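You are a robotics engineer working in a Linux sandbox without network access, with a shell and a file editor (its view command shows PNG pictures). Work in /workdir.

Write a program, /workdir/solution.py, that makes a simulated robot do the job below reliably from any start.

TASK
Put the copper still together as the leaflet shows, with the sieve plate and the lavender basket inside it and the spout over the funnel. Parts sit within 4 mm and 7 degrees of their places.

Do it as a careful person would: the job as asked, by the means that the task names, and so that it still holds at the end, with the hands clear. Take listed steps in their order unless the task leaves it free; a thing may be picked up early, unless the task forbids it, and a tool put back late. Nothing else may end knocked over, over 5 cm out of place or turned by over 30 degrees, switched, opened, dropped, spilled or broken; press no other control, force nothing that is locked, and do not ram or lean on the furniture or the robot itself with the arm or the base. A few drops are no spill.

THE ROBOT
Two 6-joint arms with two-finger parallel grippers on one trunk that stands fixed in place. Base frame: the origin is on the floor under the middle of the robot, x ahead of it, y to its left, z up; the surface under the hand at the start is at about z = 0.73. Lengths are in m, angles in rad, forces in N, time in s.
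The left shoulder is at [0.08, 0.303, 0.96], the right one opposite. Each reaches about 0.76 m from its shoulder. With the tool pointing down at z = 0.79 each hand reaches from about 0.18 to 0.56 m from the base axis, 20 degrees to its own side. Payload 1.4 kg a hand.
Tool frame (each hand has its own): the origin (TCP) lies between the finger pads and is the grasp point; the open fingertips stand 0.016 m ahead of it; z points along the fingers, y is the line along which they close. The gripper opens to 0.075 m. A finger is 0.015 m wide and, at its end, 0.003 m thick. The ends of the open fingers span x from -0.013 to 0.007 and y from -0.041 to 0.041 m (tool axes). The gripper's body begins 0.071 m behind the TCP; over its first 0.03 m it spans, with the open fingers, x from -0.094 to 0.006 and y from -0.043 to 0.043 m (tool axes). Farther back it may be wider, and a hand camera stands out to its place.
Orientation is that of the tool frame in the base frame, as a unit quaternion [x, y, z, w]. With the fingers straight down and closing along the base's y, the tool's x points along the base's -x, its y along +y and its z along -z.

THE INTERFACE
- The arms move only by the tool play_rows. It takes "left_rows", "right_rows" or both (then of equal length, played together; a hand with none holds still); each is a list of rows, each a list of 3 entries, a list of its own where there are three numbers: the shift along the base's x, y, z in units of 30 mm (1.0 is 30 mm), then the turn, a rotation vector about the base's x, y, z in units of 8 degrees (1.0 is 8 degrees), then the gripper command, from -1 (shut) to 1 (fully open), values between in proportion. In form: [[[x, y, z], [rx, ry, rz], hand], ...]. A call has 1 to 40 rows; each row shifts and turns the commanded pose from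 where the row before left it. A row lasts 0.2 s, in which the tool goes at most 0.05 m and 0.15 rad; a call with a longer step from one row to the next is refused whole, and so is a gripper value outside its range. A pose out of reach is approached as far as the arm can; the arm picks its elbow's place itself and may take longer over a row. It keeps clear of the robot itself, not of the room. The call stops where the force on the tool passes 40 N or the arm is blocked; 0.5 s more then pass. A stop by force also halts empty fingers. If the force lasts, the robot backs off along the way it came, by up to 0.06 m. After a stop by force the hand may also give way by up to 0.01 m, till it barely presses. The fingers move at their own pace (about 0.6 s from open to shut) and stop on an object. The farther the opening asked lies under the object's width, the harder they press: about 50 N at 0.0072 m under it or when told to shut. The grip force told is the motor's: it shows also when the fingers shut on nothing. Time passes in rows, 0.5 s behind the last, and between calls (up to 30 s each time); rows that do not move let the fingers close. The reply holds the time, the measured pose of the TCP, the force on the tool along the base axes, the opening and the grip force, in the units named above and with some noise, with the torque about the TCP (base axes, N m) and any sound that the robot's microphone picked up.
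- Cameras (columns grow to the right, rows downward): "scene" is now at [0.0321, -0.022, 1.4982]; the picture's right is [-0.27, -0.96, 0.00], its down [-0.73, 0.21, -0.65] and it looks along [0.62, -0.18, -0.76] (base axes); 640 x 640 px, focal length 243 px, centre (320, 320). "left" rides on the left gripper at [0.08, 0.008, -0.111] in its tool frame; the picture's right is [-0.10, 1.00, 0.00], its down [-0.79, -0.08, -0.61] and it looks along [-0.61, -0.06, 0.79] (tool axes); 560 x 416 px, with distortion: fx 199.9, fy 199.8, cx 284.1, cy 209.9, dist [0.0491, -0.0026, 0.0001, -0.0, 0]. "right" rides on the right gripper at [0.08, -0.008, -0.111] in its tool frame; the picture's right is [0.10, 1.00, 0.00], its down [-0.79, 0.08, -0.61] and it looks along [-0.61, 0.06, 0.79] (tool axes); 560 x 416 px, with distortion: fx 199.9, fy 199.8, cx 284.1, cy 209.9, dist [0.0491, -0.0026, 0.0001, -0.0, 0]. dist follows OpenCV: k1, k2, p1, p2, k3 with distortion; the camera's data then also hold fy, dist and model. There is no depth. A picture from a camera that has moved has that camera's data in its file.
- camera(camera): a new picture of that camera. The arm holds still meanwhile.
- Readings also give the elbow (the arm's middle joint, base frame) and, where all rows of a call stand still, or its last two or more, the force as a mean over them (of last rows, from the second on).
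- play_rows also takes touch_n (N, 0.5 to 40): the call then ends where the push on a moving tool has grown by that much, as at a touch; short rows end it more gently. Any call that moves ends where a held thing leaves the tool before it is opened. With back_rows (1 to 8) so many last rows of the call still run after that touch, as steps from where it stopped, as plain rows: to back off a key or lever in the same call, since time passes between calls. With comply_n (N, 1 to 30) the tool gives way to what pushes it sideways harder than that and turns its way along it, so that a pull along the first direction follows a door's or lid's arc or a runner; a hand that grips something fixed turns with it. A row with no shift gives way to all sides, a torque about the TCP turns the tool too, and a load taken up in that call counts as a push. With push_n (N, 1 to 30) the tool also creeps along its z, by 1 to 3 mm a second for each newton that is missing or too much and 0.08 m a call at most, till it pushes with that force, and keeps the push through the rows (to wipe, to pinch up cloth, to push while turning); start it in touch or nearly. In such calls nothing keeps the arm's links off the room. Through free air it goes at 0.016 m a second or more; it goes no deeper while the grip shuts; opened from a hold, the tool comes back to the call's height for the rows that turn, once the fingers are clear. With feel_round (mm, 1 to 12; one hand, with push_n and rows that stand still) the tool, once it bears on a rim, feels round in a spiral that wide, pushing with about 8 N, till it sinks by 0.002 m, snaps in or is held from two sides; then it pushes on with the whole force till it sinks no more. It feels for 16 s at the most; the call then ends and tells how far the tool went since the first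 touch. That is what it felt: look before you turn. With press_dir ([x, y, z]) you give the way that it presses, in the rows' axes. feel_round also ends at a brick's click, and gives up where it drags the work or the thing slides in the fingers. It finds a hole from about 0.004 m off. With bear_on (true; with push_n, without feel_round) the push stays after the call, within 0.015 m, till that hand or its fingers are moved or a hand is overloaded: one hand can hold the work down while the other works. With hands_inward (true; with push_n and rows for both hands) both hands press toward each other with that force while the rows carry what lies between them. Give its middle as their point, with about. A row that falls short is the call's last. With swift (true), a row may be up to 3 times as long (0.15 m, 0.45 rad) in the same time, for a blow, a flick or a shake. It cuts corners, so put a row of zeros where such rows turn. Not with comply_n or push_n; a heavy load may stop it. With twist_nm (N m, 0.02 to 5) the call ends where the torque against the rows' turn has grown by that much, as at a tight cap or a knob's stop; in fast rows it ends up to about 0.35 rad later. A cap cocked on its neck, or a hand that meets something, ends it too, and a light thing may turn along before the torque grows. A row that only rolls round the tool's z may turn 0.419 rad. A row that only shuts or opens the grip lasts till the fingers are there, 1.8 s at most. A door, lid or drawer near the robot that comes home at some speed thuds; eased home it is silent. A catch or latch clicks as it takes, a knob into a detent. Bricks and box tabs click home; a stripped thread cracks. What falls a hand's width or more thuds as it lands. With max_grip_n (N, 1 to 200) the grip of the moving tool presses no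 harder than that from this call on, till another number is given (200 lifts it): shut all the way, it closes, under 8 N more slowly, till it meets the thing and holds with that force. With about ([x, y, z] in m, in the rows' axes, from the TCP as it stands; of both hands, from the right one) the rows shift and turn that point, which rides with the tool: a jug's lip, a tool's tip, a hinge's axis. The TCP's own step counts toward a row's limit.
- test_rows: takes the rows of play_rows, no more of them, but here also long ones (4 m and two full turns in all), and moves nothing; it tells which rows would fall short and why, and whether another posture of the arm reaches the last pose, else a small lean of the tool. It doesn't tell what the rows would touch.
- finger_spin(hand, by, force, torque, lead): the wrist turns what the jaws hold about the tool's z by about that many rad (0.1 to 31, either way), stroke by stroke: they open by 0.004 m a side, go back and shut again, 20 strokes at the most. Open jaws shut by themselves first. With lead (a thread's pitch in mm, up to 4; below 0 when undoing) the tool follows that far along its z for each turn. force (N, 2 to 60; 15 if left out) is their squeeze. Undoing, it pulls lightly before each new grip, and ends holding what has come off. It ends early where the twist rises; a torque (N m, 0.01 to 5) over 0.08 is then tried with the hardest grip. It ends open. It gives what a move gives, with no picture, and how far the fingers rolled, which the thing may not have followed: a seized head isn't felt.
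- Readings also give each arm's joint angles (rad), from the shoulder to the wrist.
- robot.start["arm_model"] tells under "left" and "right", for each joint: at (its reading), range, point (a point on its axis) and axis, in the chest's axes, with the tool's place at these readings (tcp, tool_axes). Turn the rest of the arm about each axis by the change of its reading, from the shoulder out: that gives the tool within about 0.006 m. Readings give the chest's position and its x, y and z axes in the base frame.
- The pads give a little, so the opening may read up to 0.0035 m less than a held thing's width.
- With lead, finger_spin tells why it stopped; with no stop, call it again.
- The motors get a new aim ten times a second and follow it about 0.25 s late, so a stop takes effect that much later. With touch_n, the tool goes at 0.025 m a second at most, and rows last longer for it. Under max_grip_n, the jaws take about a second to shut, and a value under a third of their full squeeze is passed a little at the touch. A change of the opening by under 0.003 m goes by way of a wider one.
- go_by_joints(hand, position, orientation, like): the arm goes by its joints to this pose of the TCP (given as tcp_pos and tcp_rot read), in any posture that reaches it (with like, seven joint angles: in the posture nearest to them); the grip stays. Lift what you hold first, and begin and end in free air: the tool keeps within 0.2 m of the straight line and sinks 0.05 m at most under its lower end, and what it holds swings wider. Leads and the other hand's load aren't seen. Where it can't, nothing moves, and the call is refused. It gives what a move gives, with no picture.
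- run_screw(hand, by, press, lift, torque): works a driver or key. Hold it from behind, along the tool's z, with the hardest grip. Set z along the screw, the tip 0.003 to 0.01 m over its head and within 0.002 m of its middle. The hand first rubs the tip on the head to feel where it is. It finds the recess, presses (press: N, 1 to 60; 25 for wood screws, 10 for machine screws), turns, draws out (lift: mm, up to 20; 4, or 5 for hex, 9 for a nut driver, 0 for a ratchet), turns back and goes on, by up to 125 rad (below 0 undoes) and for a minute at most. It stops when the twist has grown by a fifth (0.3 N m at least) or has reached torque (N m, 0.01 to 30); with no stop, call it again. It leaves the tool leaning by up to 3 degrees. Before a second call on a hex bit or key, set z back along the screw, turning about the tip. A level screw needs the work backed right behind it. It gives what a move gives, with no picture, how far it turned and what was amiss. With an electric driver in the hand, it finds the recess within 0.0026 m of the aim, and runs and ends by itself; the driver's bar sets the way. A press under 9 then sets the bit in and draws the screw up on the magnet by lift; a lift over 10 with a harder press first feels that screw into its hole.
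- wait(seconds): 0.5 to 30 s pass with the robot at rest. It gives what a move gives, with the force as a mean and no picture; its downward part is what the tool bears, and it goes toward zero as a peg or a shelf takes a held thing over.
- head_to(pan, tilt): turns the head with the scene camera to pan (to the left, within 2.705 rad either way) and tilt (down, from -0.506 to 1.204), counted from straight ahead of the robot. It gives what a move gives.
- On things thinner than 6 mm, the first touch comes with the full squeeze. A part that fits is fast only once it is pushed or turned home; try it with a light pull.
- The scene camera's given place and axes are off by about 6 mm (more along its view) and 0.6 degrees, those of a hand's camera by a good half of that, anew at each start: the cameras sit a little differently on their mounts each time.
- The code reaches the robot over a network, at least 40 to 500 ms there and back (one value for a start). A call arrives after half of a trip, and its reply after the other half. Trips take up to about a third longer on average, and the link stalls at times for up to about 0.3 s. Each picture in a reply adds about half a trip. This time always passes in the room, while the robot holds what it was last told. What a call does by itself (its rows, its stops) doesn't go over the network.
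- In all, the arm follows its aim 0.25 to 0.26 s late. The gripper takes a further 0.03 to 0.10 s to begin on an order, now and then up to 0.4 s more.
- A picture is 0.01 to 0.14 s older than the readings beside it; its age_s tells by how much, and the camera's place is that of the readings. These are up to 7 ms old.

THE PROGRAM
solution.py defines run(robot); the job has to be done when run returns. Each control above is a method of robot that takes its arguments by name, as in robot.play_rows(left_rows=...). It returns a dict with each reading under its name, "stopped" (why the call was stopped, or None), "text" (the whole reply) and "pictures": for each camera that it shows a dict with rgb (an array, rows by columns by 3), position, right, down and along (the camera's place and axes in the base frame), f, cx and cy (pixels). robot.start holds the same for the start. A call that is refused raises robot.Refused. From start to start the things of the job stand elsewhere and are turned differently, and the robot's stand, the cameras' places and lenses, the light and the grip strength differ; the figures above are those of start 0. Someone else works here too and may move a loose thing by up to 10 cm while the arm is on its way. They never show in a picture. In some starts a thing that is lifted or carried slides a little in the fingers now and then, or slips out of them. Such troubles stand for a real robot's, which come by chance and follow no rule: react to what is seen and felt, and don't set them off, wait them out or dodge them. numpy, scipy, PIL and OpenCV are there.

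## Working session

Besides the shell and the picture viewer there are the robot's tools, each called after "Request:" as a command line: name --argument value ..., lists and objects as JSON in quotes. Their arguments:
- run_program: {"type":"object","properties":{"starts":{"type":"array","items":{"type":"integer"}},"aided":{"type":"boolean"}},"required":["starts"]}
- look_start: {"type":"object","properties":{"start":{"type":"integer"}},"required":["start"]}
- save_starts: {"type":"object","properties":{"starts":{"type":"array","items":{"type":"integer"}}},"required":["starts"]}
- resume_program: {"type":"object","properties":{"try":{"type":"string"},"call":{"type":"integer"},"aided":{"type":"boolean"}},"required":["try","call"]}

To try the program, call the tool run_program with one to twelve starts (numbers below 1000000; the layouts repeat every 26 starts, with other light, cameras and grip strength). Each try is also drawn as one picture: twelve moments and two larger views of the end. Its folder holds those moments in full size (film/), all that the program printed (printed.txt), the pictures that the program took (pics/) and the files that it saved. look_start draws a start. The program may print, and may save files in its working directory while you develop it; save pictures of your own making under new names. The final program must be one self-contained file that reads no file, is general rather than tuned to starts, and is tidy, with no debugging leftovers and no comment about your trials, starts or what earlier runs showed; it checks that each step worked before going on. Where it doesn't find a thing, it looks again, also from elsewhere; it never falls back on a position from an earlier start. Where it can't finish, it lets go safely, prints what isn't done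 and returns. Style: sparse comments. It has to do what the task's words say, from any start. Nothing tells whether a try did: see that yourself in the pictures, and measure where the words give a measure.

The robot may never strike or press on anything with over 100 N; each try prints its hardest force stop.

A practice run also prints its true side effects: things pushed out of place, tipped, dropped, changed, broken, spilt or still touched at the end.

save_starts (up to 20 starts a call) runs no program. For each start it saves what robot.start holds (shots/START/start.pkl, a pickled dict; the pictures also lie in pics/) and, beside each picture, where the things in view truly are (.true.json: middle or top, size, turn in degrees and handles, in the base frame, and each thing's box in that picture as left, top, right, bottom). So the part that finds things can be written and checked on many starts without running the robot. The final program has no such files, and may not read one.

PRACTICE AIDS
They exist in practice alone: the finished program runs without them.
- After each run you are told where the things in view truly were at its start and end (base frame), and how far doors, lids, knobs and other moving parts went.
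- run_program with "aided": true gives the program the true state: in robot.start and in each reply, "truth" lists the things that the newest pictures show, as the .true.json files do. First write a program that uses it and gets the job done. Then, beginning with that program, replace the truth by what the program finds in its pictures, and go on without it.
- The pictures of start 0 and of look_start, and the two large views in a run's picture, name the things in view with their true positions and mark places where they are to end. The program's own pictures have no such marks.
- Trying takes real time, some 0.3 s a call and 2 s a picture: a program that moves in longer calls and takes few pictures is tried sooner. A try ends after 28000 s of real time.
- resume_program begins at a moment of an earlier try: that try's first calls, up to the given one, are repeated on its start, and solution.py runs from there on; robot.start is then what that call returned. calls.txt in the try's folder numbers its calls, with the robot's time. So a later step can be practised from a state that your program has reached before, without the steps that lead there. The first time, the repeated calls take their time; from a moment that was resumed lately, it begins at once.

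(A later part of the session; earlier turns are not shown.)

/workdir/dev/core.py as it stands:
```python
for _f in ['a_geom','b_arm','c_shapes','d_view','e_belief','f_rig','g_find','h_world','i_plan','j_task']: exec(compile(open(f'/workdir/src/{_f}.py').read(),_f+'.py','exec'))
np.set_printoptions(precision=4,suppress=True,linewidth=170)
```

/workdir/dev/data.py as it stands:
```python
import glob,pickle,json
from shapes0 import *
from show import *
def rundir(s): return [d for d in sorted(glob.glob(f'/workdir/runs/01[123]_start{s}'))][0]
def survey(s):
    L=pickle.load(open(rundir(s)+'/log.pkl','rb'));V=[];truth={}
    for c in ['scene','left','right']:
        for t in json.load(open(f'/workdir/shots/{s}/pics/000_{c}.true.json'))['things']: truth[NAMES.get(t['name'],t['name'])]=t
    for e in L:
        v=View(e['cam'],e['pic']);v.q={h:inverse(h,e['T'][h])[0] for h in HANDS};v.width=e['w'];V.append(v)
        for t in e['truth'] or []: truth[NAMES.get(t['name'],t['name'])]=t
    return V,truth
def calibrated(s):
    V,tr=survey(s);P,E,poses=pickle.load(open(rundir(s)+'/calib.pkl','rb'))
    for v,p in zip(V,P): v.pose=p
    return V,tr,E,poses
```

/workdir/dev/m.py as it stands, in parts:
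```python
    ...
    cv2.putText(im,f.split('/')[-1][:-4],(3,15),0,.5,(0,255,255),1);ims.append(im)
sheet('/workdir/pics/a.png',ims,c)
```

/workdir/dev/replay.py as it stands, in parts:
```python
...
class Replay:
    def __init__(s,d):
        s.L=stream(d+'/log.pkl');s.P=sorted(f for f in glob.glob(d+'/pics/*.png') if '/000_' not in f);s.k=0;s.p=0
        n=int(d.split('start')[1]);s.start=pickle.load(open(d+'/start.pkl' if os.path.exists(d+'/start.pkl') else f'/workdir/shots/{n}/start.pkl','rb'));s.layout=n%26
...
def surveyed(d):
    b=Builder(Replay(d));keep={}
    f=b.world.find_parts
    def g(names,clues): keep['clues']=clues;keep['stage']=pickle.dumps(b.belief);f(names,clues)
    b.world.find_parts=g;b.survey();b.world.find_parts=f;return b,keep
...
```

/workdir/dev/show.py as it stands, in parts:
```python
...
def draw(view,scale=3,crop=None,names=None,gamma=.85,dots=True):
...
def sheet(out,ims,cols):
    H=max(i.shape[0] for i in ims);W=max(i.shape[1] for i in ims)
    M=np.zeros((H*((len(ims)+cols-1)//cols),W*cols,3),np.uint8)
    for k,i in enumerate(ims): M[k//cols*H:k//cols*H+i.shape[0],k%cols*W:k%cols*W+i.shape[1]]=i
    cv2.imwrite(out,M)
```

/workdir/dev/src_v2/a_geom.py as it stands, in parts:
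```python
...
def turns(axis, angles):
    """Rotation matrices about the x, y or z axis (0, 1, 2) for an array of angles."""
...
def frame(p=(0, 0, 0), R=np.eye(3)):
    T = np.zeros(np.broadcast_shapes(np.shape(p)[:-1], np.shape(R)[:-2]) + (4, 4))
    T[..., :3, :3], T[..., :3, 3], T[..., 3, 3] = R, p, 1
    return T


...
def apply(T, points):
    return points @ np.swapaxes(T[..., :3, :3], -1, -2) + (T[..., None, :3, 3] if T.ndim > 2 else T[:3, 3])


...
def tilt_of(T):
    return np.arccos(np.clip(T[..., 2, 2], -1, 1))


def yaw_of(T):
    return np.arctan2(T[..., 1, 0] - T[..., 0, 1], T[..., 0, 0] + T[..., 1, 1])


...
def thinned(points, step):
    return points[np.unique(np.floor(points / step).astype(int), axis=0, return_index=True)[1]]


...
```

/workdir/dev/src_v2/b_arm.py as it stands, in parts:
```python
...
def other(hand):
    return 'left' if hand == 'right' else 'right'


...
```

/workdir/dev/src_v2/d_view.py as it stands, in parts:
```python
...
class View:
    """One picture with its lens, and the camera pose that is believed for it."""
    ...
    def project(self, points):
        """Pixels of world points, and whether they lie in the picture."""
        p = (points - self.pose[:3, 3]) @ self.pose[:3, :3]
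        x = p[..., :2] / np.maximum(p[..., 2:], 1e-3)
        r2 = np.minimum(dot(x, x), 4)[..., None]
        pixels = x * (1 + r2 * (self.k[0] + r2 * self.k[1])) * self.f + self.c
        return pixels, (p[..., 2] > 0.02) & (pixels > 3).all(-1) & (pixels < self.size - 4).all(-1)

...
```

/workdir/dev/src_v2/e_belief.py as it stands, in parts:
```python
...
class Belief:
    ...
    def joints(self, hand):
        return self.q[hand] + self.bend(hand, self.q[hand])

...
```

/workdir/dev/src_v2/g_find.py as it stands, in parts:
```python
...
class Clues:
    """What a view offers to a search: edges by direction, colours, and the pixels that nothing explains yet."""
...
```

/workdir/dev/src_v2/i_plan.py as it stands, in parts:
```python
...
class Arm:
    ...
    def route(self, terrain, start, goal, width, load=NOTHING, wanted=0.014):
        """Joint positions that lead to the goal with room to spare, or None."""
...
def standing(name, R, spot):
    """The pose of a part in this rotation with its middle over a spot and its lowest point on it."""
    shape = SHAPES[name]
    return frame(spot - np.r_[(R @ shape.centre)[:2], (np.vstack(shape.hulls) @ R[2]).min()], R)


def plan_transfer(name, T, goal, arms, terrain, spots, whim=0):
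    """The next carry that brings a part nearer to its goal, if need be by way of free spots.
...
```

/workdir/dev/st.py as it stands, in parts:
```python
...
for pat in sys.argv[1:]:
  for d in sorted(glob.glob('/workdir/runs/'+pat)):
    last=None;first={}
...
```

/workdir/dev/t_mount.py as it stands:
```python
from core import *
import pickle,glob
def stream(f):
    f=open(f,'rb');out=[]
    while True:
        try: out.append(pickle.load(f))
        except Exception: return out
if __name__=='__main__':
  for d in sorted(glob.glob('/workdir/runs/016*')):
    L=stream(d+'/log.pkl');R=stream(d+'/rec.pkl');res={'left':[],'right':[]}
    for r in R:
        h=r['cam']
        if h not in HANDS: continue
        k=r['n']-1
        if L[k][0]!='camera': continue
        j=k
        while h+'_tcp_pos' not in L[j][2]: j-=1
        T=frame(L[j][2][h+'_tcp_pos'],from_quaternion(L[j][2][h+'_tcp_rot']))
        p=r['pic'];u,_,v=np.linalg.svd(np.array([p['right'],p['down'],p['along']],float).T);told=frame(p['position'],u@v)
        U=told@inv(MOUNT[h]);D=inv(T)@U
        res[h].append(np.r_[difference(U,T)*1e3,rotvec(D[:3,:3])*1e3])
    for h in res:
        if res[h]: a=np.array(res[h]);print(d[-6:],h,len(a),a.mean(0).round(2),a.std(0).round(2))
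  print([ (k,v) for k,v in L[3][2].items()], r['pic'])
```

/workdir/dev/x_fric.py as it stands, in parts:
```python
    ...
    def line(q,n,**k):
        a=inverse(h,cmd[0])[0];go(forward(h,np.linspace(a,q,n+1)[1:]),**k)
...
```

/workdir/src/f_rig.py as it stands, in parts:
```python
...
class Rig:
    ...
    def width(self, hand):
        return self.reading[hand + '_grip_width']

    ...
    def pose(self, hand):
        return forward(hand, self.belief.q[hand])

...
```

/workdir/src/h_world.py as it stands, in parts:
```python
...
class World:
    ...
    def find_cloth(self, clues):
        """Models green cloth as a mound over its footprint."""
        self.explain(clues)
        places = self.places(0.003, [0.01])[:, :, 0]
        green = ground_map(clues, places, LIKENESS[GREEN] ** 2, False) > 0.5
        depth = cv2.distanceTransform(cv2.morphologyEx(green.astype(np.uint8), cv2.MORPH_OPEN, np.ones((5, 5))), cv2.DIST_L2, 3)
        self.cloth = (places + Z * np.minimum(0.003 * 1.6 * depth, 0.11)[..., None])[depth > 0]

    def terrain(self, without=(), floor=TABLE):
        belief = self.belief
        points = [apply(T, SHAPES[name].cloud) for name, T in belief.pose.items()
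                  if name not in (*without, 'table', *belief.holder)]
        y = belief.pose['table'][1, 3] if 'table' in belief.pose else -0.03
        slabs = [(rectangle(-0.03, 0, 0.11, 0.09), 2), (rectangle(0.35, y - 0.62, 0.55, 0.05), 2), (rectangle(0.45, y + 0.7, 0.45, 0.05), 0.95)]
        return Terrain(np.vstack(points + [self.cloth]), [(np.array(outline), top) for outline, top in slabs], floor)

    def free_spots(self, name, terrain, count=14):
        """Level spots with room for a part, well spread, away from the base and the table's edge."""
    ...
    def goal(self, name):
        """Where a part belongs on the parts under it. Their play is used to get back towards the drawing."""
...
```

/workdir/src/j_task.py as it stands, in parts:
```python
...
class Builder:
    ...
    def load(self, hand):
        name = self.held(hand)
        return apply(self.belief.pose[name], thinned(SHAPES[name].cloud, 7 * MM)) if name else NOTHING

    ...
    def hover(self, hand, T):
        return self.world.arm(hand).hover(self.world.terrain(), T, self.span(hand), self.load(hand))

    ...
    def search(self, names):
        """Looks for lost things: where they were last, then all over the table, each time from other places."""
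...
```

```bash
cd /workdir; python dev/st.py '019*' '016*' '017*'; sed -n '/^3[2-9][0-9] burner/p;/^4[0-4][0-9] burner/p;/^3[2-3][0-9] base/p' runs/019_start12/notes.txt | sed 's/burner  *//; s/ F-*[0-9].* w[0-9]*//' | head -34 | cut -c1-150
```

```text
320 hover     e2.7 0.5 51.0 r0.8 | burn 0.61/88 | abs t0 b-t 5.3 -1.7 -0.0 t0.0
324 at grasp  e-1.0 -0.2 7.1 r0.3 | burn 0.57/110 | abs t0 b-t 5.3 -1.6 -0.0 t0.0
327 shut 28.8 of 30.0 e-0.3 0.4 -2.1 r0.3
329 lifted    | burn 0.56/95 | abs t1 b-t 5.2 -1.4 0.2 t0.9
330 base     SETBACK the slipped out of the fingers
333 search    | base 0.75/223
335 search    | base 0.66/249
337 search    | base 0.70/282
337 found {'burner': (np.float64(0.4722717006492526), np.float64(0.4616840502630672), 0.47)}
337 plan right c10.1 lean 3 20 True
339 inspect   | burn 0.61/63 base 0.78/235 | true 6 87 25 t22 b-t 0.8 0.4 -0.2 t22.5
341 inspect   | burn 0.54/69 base 0.75/296 | true 6 87 25 t22 b-t 0.7 -0.2 0.2 t22.6
341 fault 3.77
343 hover     e1.8 -2.5 50.3 r1.5 | burn 0.68/81 base 0.80/191 | true 6 87 25 t22 b-t 0.7 -0.1 0.4 t22.8
348 at grasp  e0.8 0.9 6.2 r0.8 | burn 0.55/104 base 0.78/178 | true 6 87 25 t22 b-t 0.7 -0.1 0.4 t23.5
352 shut 28.6 of 30.0 e-0.5 1.8 -1.4 r0.5
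354 lifted    | burn 0.60/94 base 0.78/179 | true 2 85 41 t22 b-t 1.0 1.1 0.3 t24.3
356 over      e0.8 0.1 33.8 r0.4 | burn 0.63/92 base 0.78/214 | true 7 84 55 t1 b-t 0.8 0.8 -0.4 t0.4
358 near      e2.1 0.6 30.7 r0.6 | burn 0.61/92 base 0.79/212 | true 8 85 52 t2 b-t 0.9 0.3 -0.5 t0.6
362 near      e-0.4 -0.0 16.1 r0.3 | burn 0.66/92 base 0.78/215 | true 6 84 37 t2 b-t 0.5 0.7 -0.0 t0.3
365 aligned   e-1.3 -0.4 5.7 r0.3
369 pressed gap 3.3 of 6.1 3.8/0.6 3.6/1.9 3.4/2.6 3.3/4.5
370 down      e1.7 -0.2 5.6 r1.4 | burn 0.58/94 base 0.78/207 | true 7 85 25 t2 b-t 1.4 -0.3 1.4 t1.4
372 near      e-2.2 0.5 8.1 r0.9 | burn 0.58/95 base 0.77/213 | true 4 85 27 t2 b-t 1.1 0.3 1.8 t0.9
373 near      e-2.4 0.5 8.0 r1.2 | burn 0.59/94 base 0.78/212 | true 4 85 27 t2 b-t 1.0 0.3 1.7 t1.2
373 aligned   e-2.4 0.5 8.0 r1.2
378 pressed gap 5.3 of 6.1 9.2/0.4 8.3/0.6 6.0/1.5 5.5/2.9 5.3/4.4
379 down      e1.3 -0.1 5.9 r1.5 | burn 0.61/100 base 0.77/209 | true 7 85 25 t1 b-t 1.0 -0.3 1.6 t1.5
381 near      e-4.0 -0.8 12.2 r1.5 | burn 0.56/103 base 0.78/205 | true 2 84 30 t2 b-t 1.4 -0.2 2.9 t1.5
382 near      e-3.8 -0.6 12.3 r1.9 | burn 0.59/102 base 0.78/204 | true 3 84 31 t2 b-t 0.7 -0.2 2.1 t1.9
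385 aligned   e1.7 -0.2 8.8 r0.9
389 pressed gap 5.5 of 6.1 6.1/0.7 6.1/0.6 5.7/2.0 5.5/3.3
390 down      e1.6 -0.8 6.3 r1.1 | burn 0.63/101 base 0.77/198 | true 7 84 25 t2 b-t 1.4 -0.0 1.9 t1.0
392 near      e-2.5 -0.6 9.5 r1.3 | burn 0.58/101 base 0.77/212 | true 4 84 27 t3 b-t 0.9 0.3 3.1 t1.2Traceback (most recent call last):
  File "/workdir/dev/st.py", line 6, in <module>
    for l in open(d+'/notes.txt'):
             ~~~~^^^^^^^^^^^^^^^^
FileNotFoundError: [Errno 2] No such file or directory: '/workdir/runs/017_start1/notes.txt'
```

```bash
cd /workdir; sed -i "s#glob.glob('/workdir/runs/'+pat)):#glob.glob('/workdir/runs/'+pat+'/notes.txt')):#; s#open(d+'/notes.txt')#open(d)#" dev/st.py; python dev/st.py '019*' '016*'; for s in 1 3; do grep -h "basket" runs/019_start$s/notes.txt | grep -E "down|left |fault 0|inspect.*true|pressed" | sed 's/basket  *//; s/ F-*[0-9].* w[0-9]*//' | head -12 | cut -c1-150; done
```

```text
flask       n15 near: xy med 0.9 max 2.5 z 0.1+-0.6 tilt med 1 max 89 blocked 1 | after: xy err med 0.9 max 1.6, true tilt max 0, believed med 0.6 max 1.5
pillar      n21 near: xy med 0.8 max 4.5 z 0.6+-1.6 tilt med 1 max 5 blocked 8 | after: xy err med 0.7 max 1.3, true tilt max 0, believed med 0.4 max 1.1
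burner      n16 near: xy med 0.8 max 1.8 z 0.3+-0.5 tilt med 1 max 86 blocked 1 | after: xy err med 1.0 max 3.5, true tilt max 23, believed med 2.9 max 11.7
funnel      n14 near: xy med 1.0 max 1.9 z 0.0+-1.1 tilt med 1 max 2 blocked 2 | after: xy err med 0.6 max 1.5, true tilt max 0, believed med 1.2 max 2.8
stove       n13 near: xy med 1.0 max 2.1 z 0.1+-0.4 tilt med 0 max 1 blocked 0 | after: xy err med 0.5 max 1.4, true tilt max 0, believed med 0.3 max 0.7
bucket      n13 near: xy med 0.8 max 2.0 z -1.1+-1.2 tilt med 1 max 3 blocked 3 | after: xy err med 0.9 max 1.3, true tilt max 0, believed med 0.7 max 1.7
boiler      n12 near: xy med 0.7 max 1.2 z 0.2+-0.6 tilt med 1 max 1 blocked 0 | after: xy err med 0.5 max 0.7, true tilt max 0, believed med 0.3 max 0.4
coil        n13 near: xy med 0.9 max 2.1 z 0.0+-0.9 tilt med 1 max 2 blocked 0 | after: xy err med 1.0 max 1.7, true tilt max 0, believed med 1.0 max 2.3
sieve       n12 near: xy med 0.7 max 1.2 z 0.3+-0.5 tilt med 1 max 3 blocked 0 | after: xy err med 0.6 max 1.1, true tilt max 0, believed med 0.5 max 1.0
column      n12 near: xy med 0.6 max 1.6 z -0.1+-0.3 tilt med 1 max 1 blocked 1 | after: xy err med 0.4 max 1.3, true tilt max 0, believed med 0.4 max 0.6
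basket      n15 near: xy med 0.7 max 2.8 z 0.1+-0.5 tilt med 0 max 3 blocked 0 | after: xy err med 0.7 max 1.1, true tilt max 0, believed med 0.6 max 1.4
helmet      n13 near: xy med 0.9 max 1.6 z -0.4+-0.9 tilt med 1 max 2 blocked 0 | after: xy err med 0.8 max 0.9, true tilt max 0, believed med 0.5 max 1.2
swan        n11 near: xy med 1.1 max 1.7 z -0.0+-0.8 tilt med 1 max 3 blocked 2 | after: xy err med 0.6 max 1.8, true tilt max 0, believed med 0.4 max 0.7
thermometer n15 near: xy med 1.3 max 5.3 z -1.2+-1.2 tilt med 1 max 19 blocked 2 | after: xy err med 0.7 max 2.8, true tilt max 7, believed med 1.8 max 5.5
515 pressed gap -0.5 of 28.0 26.5/0.2 23.3/0.2 19.8/0.1 11.2/-0.1 7.9/-0.2 5.2/-0.0 0.7/0.0 -0.5/2.6
516 down      e1.4 -0.3 -0.4 r0.6 | bask 0.55/35 colu 0.65/180 | true 1 -1 17 t0 b-t -0.3 0.6 -0.4 t0.5
519 left      | bask 0.57/64 colu 0.67/199 | true 0 0 17 t0 b-t 0.5 -0.6 0.1 t0.3
521 inspect   | bask 0.56/21 colu 0.63/147 | true 0 0 17 t0 b-t 0.6 -0.6 -0.0 t0.2
521 fault 0.72
523 inspect   | bask 0.78/101 colu 0.59/134 | true 0 0 17 t0 b-t 1.0 -0.2 0.0 t0.1
523 fault 0.82
555 pressed gap -1.1 of 28.2 25.9/-0.2 21.5/-0.7 14.4/0.2 9.2/0.1 6.8/-0.1 2.3/0.1 -0.9/0.3 -1.1/2.4
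556 down      e1.4 0.2 -1.1 r0.8 | bask 0.51/67 colu 0.62/184 | true 1 0 17 t0 b-t -0.2 0.2 -1.1 t0.8
559 left      | bask 0.66/96 colu 0.56/158 | true 0 0 17 t0 b-t 0.7 -0.2 -0.0 t1.3
561 inspect   | bask 0.53/21 colu 0.61/140 | true 0 0 17 t0 b-t 0.8 -0.3 -0.3 t1.4
561 fault 0.69
683 plan left c8.3 lean 40 40 True
716 pressed gap 0.1 of 28.1 29.5/0.4 25.3/0.1 22.2/-0.1 12.7/-0.2 4.2/0.4 1.6/-0.2 0.1/1.4
717 down      e1.2 -0.9 0.3 r0.9 | bask 0.58/14 colu 0.59/188 | true 1 0 18 t2 b-t -0.5 -0.1 -0.7 t0.9
720 left      | bask 0.48/54 colu 0.62/203 | true 1 0 17 t0 b-t -0.4 -0.1 0.3 t0.6
722 inspect   | bask 0.70/105 colu 0.52/131 | true 1 0 17 t0 b-t -0.2 -0.6 0.2 t0.5
722 fault 0.75
725 inspect   | bask 0.79/97 colu 0.53/140 | true 1 0 17 t0 b-t -0.7 -0.8 0.1 t0.1
725 fault 0.68
759 pressed gap 0.1 of 28.2 27.5/0.4 23.3/0.1 19.3/-0.6 11.8/0.4 9.0/-0.3 5.6/-0.2 0.4/0.2 0.1/1.9
760 down      e0.9 -0.1 0.3 r0.5 | bask 0.70/96 colu 0.59/131 | true 1 0 17 t0 b-t -0.4 0.3 0.3 t0.3
763 left      | bask 0.78/82 colu 0.44/108 | true 1 0 17 t0 b-t -0.4 -0.4 0.0 t0.6
765 inspect   | bask 0.42/48 colu 0.65/157 | true 1 0 17 t0 b-t -0.3 -0.2 0.2 t0.9
```

```bash
cd /workdir; cat > dev/st2.py <<'E'
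import sys,re,glob,collections,numpy as np
D=collections.defaultdict(list)
for pat in sys.argv[1:]:
  for d in sorted(glob.glob('/workdir/runs/'+pat+'/notes.txt')):
    al=None
    for l in open(d):
        w=l.split()
        if len(w)<3: continue
        e=re.search(r' e(\S+) (\S+) (\S+) r',l);m=re.search(r'true (-?\d+) (-?\d+) (-?\d+) t(\d+) b-t (\S+) (\S+) (\S+) t([\d.]+)',l)
        if w[2]=='plan': hand=w[3]
        if w[2]=='aligned': al=[float(e[1]),float(e[2])];dn=None
        if w[2]=='down' and m and abs(float(e[3]))<3.3: dn=[float(e[1]),float(e[2]),float(m[5]),float(m[6]),float(m[1]),float(m[2])]
        if w[2]=='left' and m and dn and w[1] in('funnel','boiler','coil','sieve','column','basket','helmet'): D[hand].append(al+dn+[float(m[1]),float(m[2])]);D[w[1]].append(D[hand][-1]);dn=None
print('aligned e | down e | down b-t | down true | after true')
for n,v in D.items():
    v=np.array(v);print('%-7s %2d'%(n,len(v)),' '.join('%5.1f±%.1f'%(a,b) for a,b in zip(v.mean(0),v.std(0))))
E
python dev/st2.py '019*'
```

```text
aligned e | down e | down b-t | down true | after true
right   36  -0.2±0.6  -0.1±0.9   1.0±0.7   0.4±1.0   0.5±0.8   0.4±0.7  -0.4±4.9   1.2±5.9  -0.4±5.0   1.3±6.0
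funnel   8  -0.4±0.7   0.6±0.7   1.0±0.9   0.6±0.9   0.4±0.7   0.3±0.3   0.5±1.1   0.4±0.7   0.4±1.0   0.5±0.7
boiler   7  -0.4±0.6  -0.1±0.7   0.4±0.7  -0.3±0.5  -0.1±0.6   0.4±0.4   0.3±0.5  -0.6±0.5   0.3±0.5  -0.3±0.5
coil     7  -0.0±0.5   0.3±0.4   0.9±0.6   1.4±1.2   1.1±0.8   1.1±1.1  -3.1±10.6   5.9±12.3  -2.9±10.9   6.0±12.4
left    17  -0.5±0.6   0.1±0.7   0.4±0.8  -0.7±0.5   0.1±0.5   0.1±0.6   0.2±0.5  -0.6±0.7   0.2±0.5  -0.4±0.8
sieve    7  -0.3±0.6  -0.3±1.1   0.9±0.7  -0.9±0.6   0.2±0.6  -0.2±0.4   0.4±0.7  -0.3±0.7  -0.1±0.6  -0.1±0.8
column   7  -0.3±0.7  -0.2±0.3   0.8±0.9   0.0±0.6   0.7±0.6   0.3±0.4  -0.1±0.6   0.0±0.8   0.1±0.3   0.0±0.8
basket  10  -0.2±0.4   0.1±0.8   1.0±0.8  -0.4±0.6  -0.0±0.6   0.2±0.3   0.5±0.5  -0.4±0.5   0.4±0.5  -0.1±0.5
helmet   7  -0.2±0.8  -1.0±1.0   0.4±0.7  -0.2±0.6   0.3±0.6   0.2±0.7  -0.1±0.8  -0.1±1.0   0.1±1.0  -0.1±1.0
```

View /workdir/runs/019_start8/film.png

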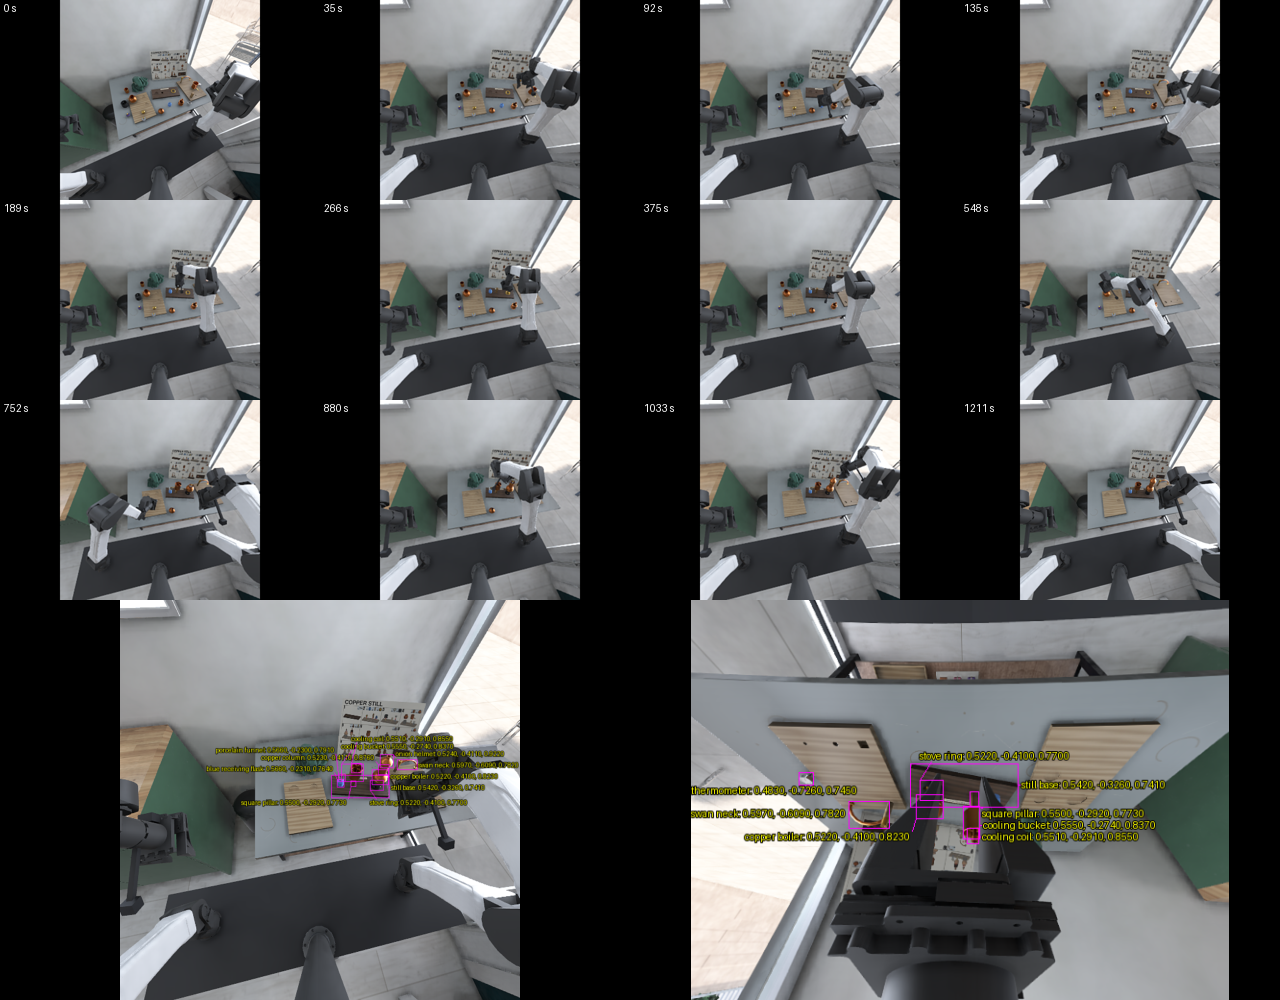

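```bash
cd /workdir/dev; cat > t_slide.py <<'E'
from spy import *
from t_mount import stream
import glob,sys
for d in sorted(glob.glob('/workdir/runs/'+sys.argv[1]+'/rec.pkl')):
    out=d.split('/')[-2][-7:];H=None;allz=[]
    for r in stream(d):
        n=r['name']
        if n not in r['truth'] or n not in r['things']: continue
        F=r['truth'][n];mid=np.array([{'bucket':.0185,'swan':-.0005}.get(n,0),0,F['size'][2]/2])
        if r['tag']=='at grasp': T0=r['things'][n];H=None;z0=F['centre'][2]-apply(T0,mid)[2];line=[]
        if r['tag']=='lifted': H=r['things'][n];H=inv(r['tools'][r['cam']])@H;dz0=None
        if r['tag'] in('lifted','over','near') and H is not None:
            T=r['tools'][r['cam']]@H;dz=(F['centre'][2]-z0-apply(T,mid)[2])*1e3;dt=F['tilt']-tilt_of(T)/DEG
            line.append('%s%.1f/%.0f'%(r['tag'][0],dz,dt))
            if r['tag']=='over' and (abs(dz)>1.6 or abs(dt)>3): out+=' | %s@%d '%(n,r['n'])+' '.join(line)
    print(out)
E
python t_slide.py '01[69]*'
```

```text
_start0
_start2
_start4 | flask@47 l-0.5/-3 o-3.9/3 | boiler@460 l-1.1/-1 o-2.2/1 | thermometer@726 l1.7/-4 o1.5/5
_start5
_start6 | flask@44 l-2.7/-2 o-2.2/2 | funnel@153 l-1.3/1 o-1.7/1 | coil@294 l-1.5/1 o-1.7/-1
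_start7 | coil@449 l-1.0/0 o-2.1/0
_start0 | pillar@79 l1.8/-4 o1.0/4 | pillar@150 l1.8/-4 o1.0/4 n0.5/5 n0.4/4 n0.7/4 n0.6/4 n0.6/5 n0.5/5 n0.7/4 n0.6/4 n0.2/4 n0.1/4 n0.1/4 n0.1/4 n0.1/4 n0.0/4 o0.1/5 | pillar@181 l0.1/1 o2.2/1 | swan@676 l0.0/-0 o-3.5/1
_start1 | pillar@84 l-3.5/-4 o-2.5/4
start12 | pillar@151 l-0.4/-0 o-1.3/0 n-0.4/-0 n-0.2/-0 n-0.6/-0 n-0.6/-0 n-0.7/0 n-0.7/0 n-1.3/-0 n-0.3/-0 n-0.3/1 n-0.4/1 n-0.6/0 n-0.6/0 n-0.8/0 n-0.8/0 o-3.6/-0 | pillar@261 l-0.3/-0 o0.5/1 n-0.3/-1 n0.0/-0 n-0.4/0 n-0.4/0 n0.1/1 n0.1/1 n0.4/1 n0.3/1 n0.1/1 n0.1/1 n-0.1/0 n-0.1/0 n-0.6/0 n0.5/0 o-2.7/1
start13
start14 | pillar@102 l-2.4/-1 o-2.6/2 | helmet@584 l0.6/0 o1.9/0
_start3 | pillar@218 l-2.8/-2 o-3.0/1 | pillar@294 l-2.8/-2 o-3.0/1 n-3.4/2 n-2.7/2 n-3.3/-0 n-3.2/-0 n-3.2/0 n-3.2/0 n-3.1/1 n-3.1/2 n-2.7/2 n-2.7/2 n-2.9/2 n-2.9/2 n-2.9/2 n-2.9/2 o-2.8/2
_start8
_start9 | burner@117 l-0.3/-5 o0.8/-4 | funnel@209 l-0.9/1 o-2.1/3 | boiler@317 l-1.4/-0 o-4.1/1 | basket@462 l-0.2/-0 o-5.2/1 | helmet@503 l-2.4/0 o-4.1/0
```

```bash
cd /workdir/dev; cat > z.py <<'E'
"""zoomed raw+overlay crops of recorded views: z.py run name n1 n2 ..."""
from spy import *
from t_mount import stream
from show import *
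import sys,glob,json
def views(run,ns=None):
    d='/workdir/runs/'+run;L=[l[0] for l in stream(d+'/log.pkl')];P=sorted(f for f in glob.glob(d+'/pics/*.png') if '/000_' not in f)
    for r in stream(d+'/rec.pkl'):
        if ns is not None and r['n'] not in ns: continue
        f=P[L[:r['n']].count('camera')-1];pic=dict(r['pic']);pic['rgb']=cv2.imread(f)[...,::-1]
        v=View(r['cam'],pic);v.pose,v.width,v.q,v.white=r['pose'],r['width'],r['q'],r['white']
        v.fixed=[(f"{h}:{s}" if h==v.name else ':',sh,r['tools'][h]@frame(Y*s*v.width[h]/2)) for h in HANDS for s,sh in FINGERS.items()]+[(':',PALM,r['tools'][h]) for h in HANDS]
        v.blockers=[(n,SHAPES[n],T) for n,T in r['things'].items()]+v.fixed
        yield r,v
if __name__=='__main__':
    ims=[];name=sys.argv[2];rad=float(sys.argv[3])*MM
    for r,v in views(sys.argv[1],[int(a) for a in sys.argv[4:]]):
        c=apply(r['things'][name],SHAPES[name].centre*(1,1,.6));p=v.project(c)[0];k=rad*v.f[0]/((c-v.pose[:3,3])@v.pose[:3,2])
        for dots in (0,1):
            im=draw(v,300/(2*k),(p[0]-k,p[1]-k,p[0]+k+1,p[1]+k+1),dots=dots)[:300,:300][::-1,::-1].copy();cv2.putText(im,'%d %s'%(r['n'],r['tag']),(3,15),0,.5,(0,255,255),1);ims.append(im)
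    sheet('/workdir/pics/a.png',ims,4)
E
python z.py 019_start0 thermometer 36 735 738 740 742
```

```text
(no output)
```

View /workdir/pics/a.png

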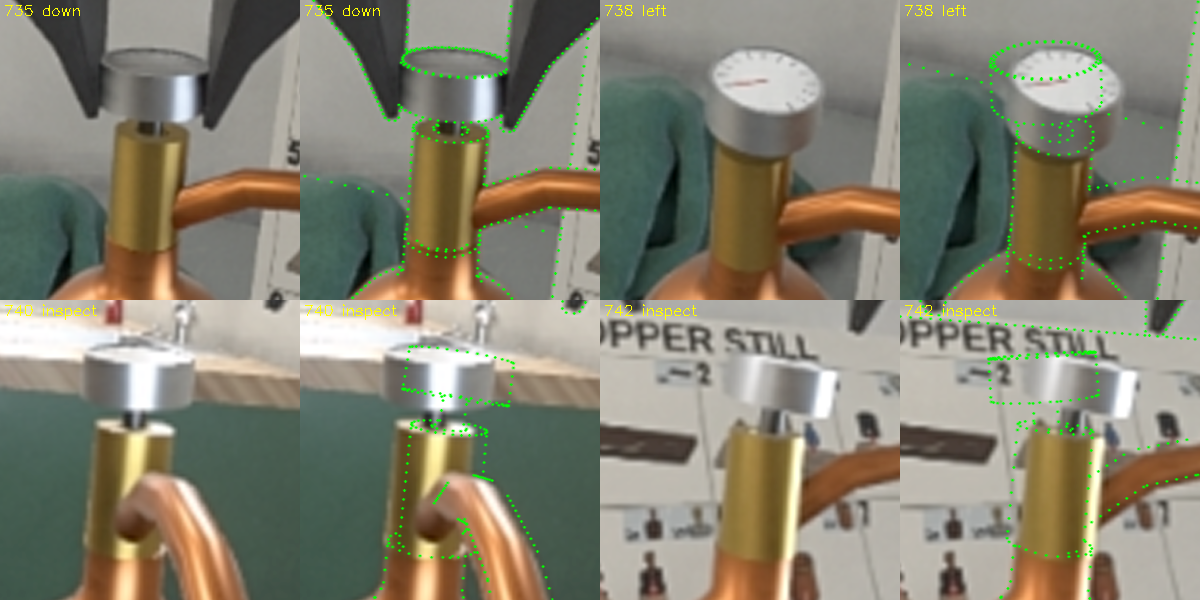

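```bash
cd /workdir/dev; cat t_plan.py; cat shapes0.py | tail -12; python - <<'E'
import pickle
T=pickle.load(open('truths.pkl','rb'));print(type(T),len(T),T[8].keys());print({k:v for k,v in T[8].items() if k not in('flask',) and k in('table','leaflet','shirt','cooler board','swan')})
for s in range(26): print(s,T[s]['base']['centre'][:2],T[s]['base']['yaw'],'swan',T[s]['swan']['centre'][:2],T[s]['swan']['yaw'],'fun',T[s]['funnel']['centre'][:2],'th',T[s]['thermometer']['centre'][:2])
E
```

```text
from t_small0 import *
for s in map(int,sys.argv[1:]):
    V,tr,W,G=load(s);W.belief=B=pickle.load(open(rundir(s)+'/stage2.pkl','rb'))[0]
    W.find_cloth([Clues(v) for v in V]);out='%2d'%s;t0=time.time();q=dict(PARK);arms=[W.arm(h) for h in HANDS]
    for n in PARTS:
        for k in range(4):
            t=time.time();ter=W.terrain([n]);T=B.pose[n]
            p=plan_transfer(n,T,W.goal(n),arms,ter,functools.cache(lambda:W.free_spots(n,ter)))
            if not p: out+=' | %s NONE'%n;B.pose[n]=W.goal(n);break
            c,h,g,row,U,final=p;w=grasps_of(n).width[row];A=W.arm(h);full=W.terrain();o=min(w+SPARE,OPEN);ld=apply(inv(g),thinned(SHAPES[n].cloud,.008))
            a,a2,b=[A.joints(x)[0] for x in (A.hover(full,T@g,o),A.hover(ter,T@g,w,ld),A.hover(ter,U@g,w,ld))]
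            r1=A.route(full,q[h],a,o);r2=A.route(ter,a2,b,w,ld);q[h]=b;q[other(h)]=PARK[other(h)]
            if not final or c>10 or r1 is None or r2 is None or time.time()-t>4: out+=' | %s %s%s c%.0f l%.0f,%.0f r%s%s %.0fs'%(n,h[0],'' if final else '>t%.0f'%(tilt_of(U)/DEG),c,180-tilt_of(T@g)/DEG,180-tilt_of(U@g)/DEG,'X' if r1 is None else len(r1),'X' if r2 is None else len(r2),time.time()-t)
            B.pose[n]=U if final or tilt_of(U)>.5 else standing(n,turns(2,yaw_of(U)),np.r_[apply(U,SHAPES[n].centre)[:2],apply(U,SHAPES[n].cloud)[:,2].min()])
            if final: break
    print(out,'%.0fs'%(time.time()-t0),flush=True)
    if k=='L': return Lathe(s[1],**s[2])
    if k=='B': return box(*s[1],s[2])
    if k=='T': return Tube(*s[1:])
    if k=='C': return Mark(circle(*s[1]),*s[2:])
    if k=='R': return Mark(rectangle(*s[1]),*s[2:])
    if k=='H': return Hull(*s[1:])
def build(n,spec=None): return Shape(*[piece(s) for s in (spec or SPEC)[n]],step=.012 if 'board' in n or n=='base' else .003)
def truth_pose(t):
    n=NAMES[t['name']];c=np.array([0,0,t['size'][2]/2])
    if n=='bucket': c[0]=.047-.0285
    R=turns(2,t['yaw']*DEG)@turns(1,t['tilt']*DEG)
    return frame(np.array(t['centre'])-R@c,R)
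<class 'dict'> 26 dict_keys(['base', 'burner', 'stove', 'boiler', 'sieve', 'column', 'basket', 'helmet', 'pillar', 'flask', 'funnel', 'bucket', 'coil', 'swan', 'thermometer', 'cooler board', 'boiler board', 'green t-shirt', 'still leaflet'])
{'swan': {'name': 'swan neck', 'centre': [0.597, -0.609, 0.782], 'size': [0.137, 0.018, 0.091], 'yaw': -90.0, 'tilt': 0, 'foot_top_z': [0.737, 0.828]}, 'cooler board': {'name': 'cooler board', 'centre': [0.485, -0.61, 0.766], 'size': [0.2, 0.29, 0.072], 'yaw': -90.0, 'tilt': 0, 'foot_top_z': [0.73, 0.802]}}
0 [0.547, -0.224] -89.0 swan [0.591, -0.499] -87.0 fun [0.654, -0.378] th [0.348, -0.301]
1 [0.498, -0.313] -91.0 swan [0.589, -0.632] -92.0 fun [0.373, -0.616] th [0.382, -0.479]
2 [0.462, -0.161] -89.0 swan [0.547, -0.46] -90.0 fun [0.595, -0.512] th [0.29, -0.352]
3 [0.455, -0.068] -5.0 swan [0.547, -0.26] -90.0 fun [0.33, -0.25] th [0.37, -0.413]
4 [0.474, -0.093] -26.0 swan [0.595, -0.417] -92.0 fun [0.581, -0.258] th [0.334, -0.245]
5 [0.515, -0.225] -90.0 swan [0.594, -0.509] -90.0 fun [0.658, -0.215] th [0.367, -0.319]
6 [0.415, -0.125] -90.0 swan [0.497, -0.41] -90.0 fun [0.558, -0.488] th [0.23, -0.358]
7 [0.532, -0.161] -84.0 swan [0.589, -0.434] -89.0 fun [0.418, -0.225] th [0.645, -0.264]
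8 [0.541, -0.326] 76.0 swan [0.597, -0.609] -90.0 fun [0.324, -0.481] th [0.483, -0.726]
9 [0.388, -0.035] -27.0 swan [0.497, -0.31] -90.0 fun [0.353, -0.458] th [0.46, -0.433]
10 [0.465, -0.275] -90.0 swan [0.547, -0.56] -90.0 fun [0.594, -0.488] th [0.476, -0.454]
11 [0.422, 0.018] 76.0 swan [0.46, -0.27] -92.0 fun [0.182, -0.261] th [0.201, -0.103]
12 [0.517, -0.292] -94.0 swan [0.547, -0.559] -90.0 fun [0.604, -0.658] th [0.278, -0.421]
13 [0.45, -0.02] 162.0 swan [0.547, -0.26] -90.0 fun [0.33, -0.25] th [0.341, -0.385]
14 [0.312, 0.033] 56.0 swan [0.467, -0.257] -90.0 fun [0.319, -0.41] th [0.204, -0.2]
15 [0.403, -0.028] -92.0 swan [0.531, -0.318] -87.0 fun [0.255, -0.33] th [0.288, -0.103]
16 [0.376, -0.025] -95.0 swan [0.547, -0.31] -90.0 fun [0.446, -0.458] th [0.33, -0.365]
17 [0.479, -0.04] 1.0 swan [0.597, -0.31] -90.0 fun [0.623, -0.154] th [0.403, -0.16]
18 [0.483, -0.204] -87.0 swan [0.597, -0.51] -90.0 fun [0.325, -0.323] th [0.33, -0.515]
19 [0.462, -0.18] -93.0 swan [0.547, -0.46] -90.0 fun [0.335, -0.289] th [0.282, -0.471]
20 [0.469, -0.218] -80.0 swan [0.59, -0.509] -91.0 fun [0.326, -0.296] th [0.623, -0.356]
21 [0.488, 0.043] -88.0 swan [0.547, -0.26] -90.0 fun [0.301, -0.413] th [0.308, -0.019]
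22 [0.455, 0.007] -87.0 swan [0.547, -0.26] -90.0 fun [0.311, -0.071] th [0.608, -0.201]
23 [0.314, -0.129] 3.0 swan [0.445, -0.425] -91.0 fun [0.31, -0.286] th [0.241, -0.279]
24 [0.419, 0.021] -93.0 swan [0.491, -0.252] -83.0 fun [0.258, -0.066] th [0.469, -0.365]
25 [0.421, -0.072] -55.0 swan [0.547, -0.36] -90.0 fun [0.297, -0.474] th [0.37, -0.493]
```

```bash
cd /workdir/dev; cat t_small0.py | head -30; ls ../runs/*/stage2.pkl | wc -l; cat > mkworlds.py <<'E'
from replay import *
import sys
out={}
for s in range(int(sys.argv[1]),26,2):
    d=[d for d in sorted(glob.glob('/workdir/runs/01[123]_start%d'%s))][-1]
    try: b,keep=surveyed(d)
    except Exception as e: print(s,repr(e));continue
    W=b.world;pickle.dump((W.belief,W.cloth),open('/workdir/dev/worlds/%d.pkl'%s,'wb'));print(s,[n for n in PARTS if n not in W.belief.pose],flush=True)
E
mkdir -p worlds; export OMP_NUM_THREADS=1 OPENBLAS_NUM_THREADS=1; (timeout 570 python mkworlds.py 0 > /tmp/a0 2>&1 & timeout 570 python mkworlds.py 1 > /tmp/a1 2>&1; wait); cat /tmp/a0 /tmp/a1 | tr '\n' ';'
```

```text
from data import *
import sys,time
def load(s):
    V,tr=survey(s);PW,B=pickle.load(open(rundir(s)+'/stage1.pkl','rb'));W=World();W.belief=B
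    now=dict(B.q)
    for v,(p,w) in zip(V,PW):
        v.pose,v.white=p,w
        for h in HANDS: B.advance(h,v.q[h])
        L=W.robot_layout(v)
        if v.name in HANDS:
            D=v.pose@inv(B.camera(v));L=[(n,sh,D@T if n.startswith(v.name) else T) for n,sh,T in L]
        v.fixed=L
    G=B.pose['base']@inv(truth_pose(tr['base']))
    return V,tr,W,G
if __name__=='__main__':
  for s in map(int,sys.argv[1:]):
    V,tr,W,G=load(s);C=[Clues(v) for v in V];W.explain(C);t0=time.time()
    print('start',s)
    for n,part in PARTS.items():
        t=time.time();sh=part.shape
        spots=seeds(sh,C,W.places(0.005,sh.centre[2]+np.array([0,.014])),8)
        c=apply(G,np.array(tr[n]['centre']));d=[norm(p-c[:2]) for p in spots];t1=time.time()
        rots={0:spins(1),4:spins(6,np.pi/2),1:spins(24)}[part.ways]
        F=candidates(sh,C,spots,rots,LEVELS,loose(3,6),4)
        print('  %-11s T%3d seed %d %2.0f |'%(n,tr[n]['tilt'],np.argmin(d),min(d)*1e3),' '.join('%.2f/%3d e%3.0f t%2.0f;'%(a,w,norm(apply(T,sh.centre)-c)*1e3,tilt_of(T)/DEG) for a,w,T in F),'%.1f %.1f'%(t1-t,time.time()-t1))
26
0 ValueError('too many values to unpack (expected 3)');2 ValueError('too many values to unpack (expected 3)');4 ValueError('too many values to unpack (expected 3)');6 ValueError('too many values to unpack (expected 3)');8 ValueError('too many values to unpack (expected 3)');10 ValueError('too many values to unpack (expected 3)');12 ValueError('too many values to unpack (expected 3)');14 ValueError('too many values to unpack (expected 3)');16 ValueError('too many values to unpack (expected 3)');18 ValueError('too many values to unpack (expected 3)');20 ValueError('too many values to unpack (expected 3)');22 ValueError('too many values to unpack (expected 3)');24 ValueError('too many values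 to unpack (expected 3)');1 ValueError('too many values to unpack (expected 3)');3 ValueError('too many values to unpack (expected 3)');5 ValueError('too many values to unpack (expected 3)');7 ValueError('too many values to unpack (expected 3)');9 ValueError('too many values to unpack (expected 3)');11 ValueError('too many values to unpack (expected 3)');13 ValueError('too many values to unpack (expected 3)');15 ValueError('too many values to unpack (expected 3)');17 ValueError('too many values to unpack (expected 3)');19 ValueError('too many values to unpack (expected 3)');21 ValueError('too many values to unpack (expected 3)');23 ValueError('too many values to unpack (expected 3)');25 ValueError('too many values to unpack (expected 3)');
```

```bash
cd /workdir/dev; cat > mkworlds.py <<'E'
from t_small0 import *
for s in range(int(sys.argv[1]),26,2):
    V,tr,W,G=load(s);W.belief=B=pickle.load(open(rundir(s)+'/stage2.pkl','rb'))[0];B.last_seen={}
    W.find_cloth([Clues(v) for v in V]);pickle.dump((B,W.cloth),open('/workdir/dev/worlds/%d.pkl'%s,'wb'));print(s,[n for n in PARTS if n not in B.pose],flush=True)
E
export OMP_NUM_THREADS=1 OPENBLAS_NUM_THREADS=1; (timeout 570 python mkworlds.py 0 > /tmp/a0 2>&1 & timeout 570 python mkworlds.py 1 > /tmp/a1 2>&1; wait); cat /tmp/a0 /tmp/a1 | tr '\n' ';' | cut -c1-600
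cat > t_plan.py <<'E'
from core import *
import sys,time,pickle
def world(s,upto=None):
    W=World();W.belief,W.cloth=pickle.load(open('/workdir/dev/worlds/%d.pkl'%s,'rb'))
    for n in PARTS:
        if n==upto or not upto: break
        W.belief.pose[n]=W.goal(n);W.seated.add(n)
    return W
if __name__=='__main__':
  only=[a for a in sys.argv[1:] if a in PARTS]
  for s in [int(a) for a in sys.argv[1:] if a not in PARTS]:
    W=world(s);B=W.belief;out='%2d'%s;t0=time.time();q=dict(PARK);arms=[W.arm(h) for h in HANDS]
    for n in PARTS:
        for k in range(4 if not only or n in only else 0):
            t=time.time();ter=W.terrain([n]);T=B.pose[n]
            p=plan_transfer(n,T,W.goal(n),arms,ter,functools.cache(lambda:W.free_spots(n,ter)))
            if not p: out+=' | %s NONE'%n;break
            c,h,g,row,U,final=p;w=grasps_of(n).width[row];A=W.arm(h);full=W.terrain();o=min(w+SPARE,OPEN);ld=apply(inv(g),thinned(SHAPES[n].cloud,.008))
            a,a2,b=[A.joints(x)[0] for x in (A.hover(full,T@g,o),A.hover(ter,T@g,w,ld),A.hover(ter,U@g,w,ld))]
            r1=A.route(full,q[h],a,o);r2=A.route(ter,a2,b,w,ld);q[h]=b;q[other(h)]=PARK[other(h)]
            if only or not final or c>11 or r1 is None or r2 is None: out+=' | %s %s%s c%.0f l%.0f,%.0f%s %.0fs'%(n[:4],h[0],'' if final else '>t%.0f'%(tilt_of(U)/DEG),c,180-tilt_of(T@g)/DEG,180-tilt_of(U@g)/DEG,' NOROUTE'*(r1 is None or r2 is None),time.time()-t)
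            B.pose[n]=U if final or tilt_of(U)>.5 else standing(n,turns(2,yaw_of(U)),np.r_[apply(U,SHAPES[n].centre)[:2],apply(U,SHAPES[n].cloud)[:,2].min()])
            if final: break
        B.pose[n]=W.goal(n);W.seated.add(n)
    print(out,flush=True)
E
(timeout 280 python t_plan.py swan 3 8 9 11 13 > /tmp/a0 2>&1 & timeout 280 python t_plan.py swan 14 17 23 25 4 > /tmp/a1 2>&1; wait); cat /tmp/a0 /tmp/a1
```

```text
0 [];2 [];4 [];6 [];8 [];10 [];12 [];14 [];16 [];18 [];20 [];22 [];24 [];1 [];3 [];5 [];7 [];9 [];11 [];13 [];15 [];17 [];19 [];21 [];23 [];25 [];
 3 | swan r c5 l10,10 2s
 8 | swan NONE
 9 | swan r c4 l30,30 1s
11 | swan r c5 l22,22 1s
13 | swan r c6 l50,50 1s
14 | swan r c3 l10,10 3s
17 | swan r c5 l30,30 1s
23 | swan r c3 l10,10 1s
25 | swan r c4 l30,30 1s
 4 | swan r c6 l40,40 1s
```

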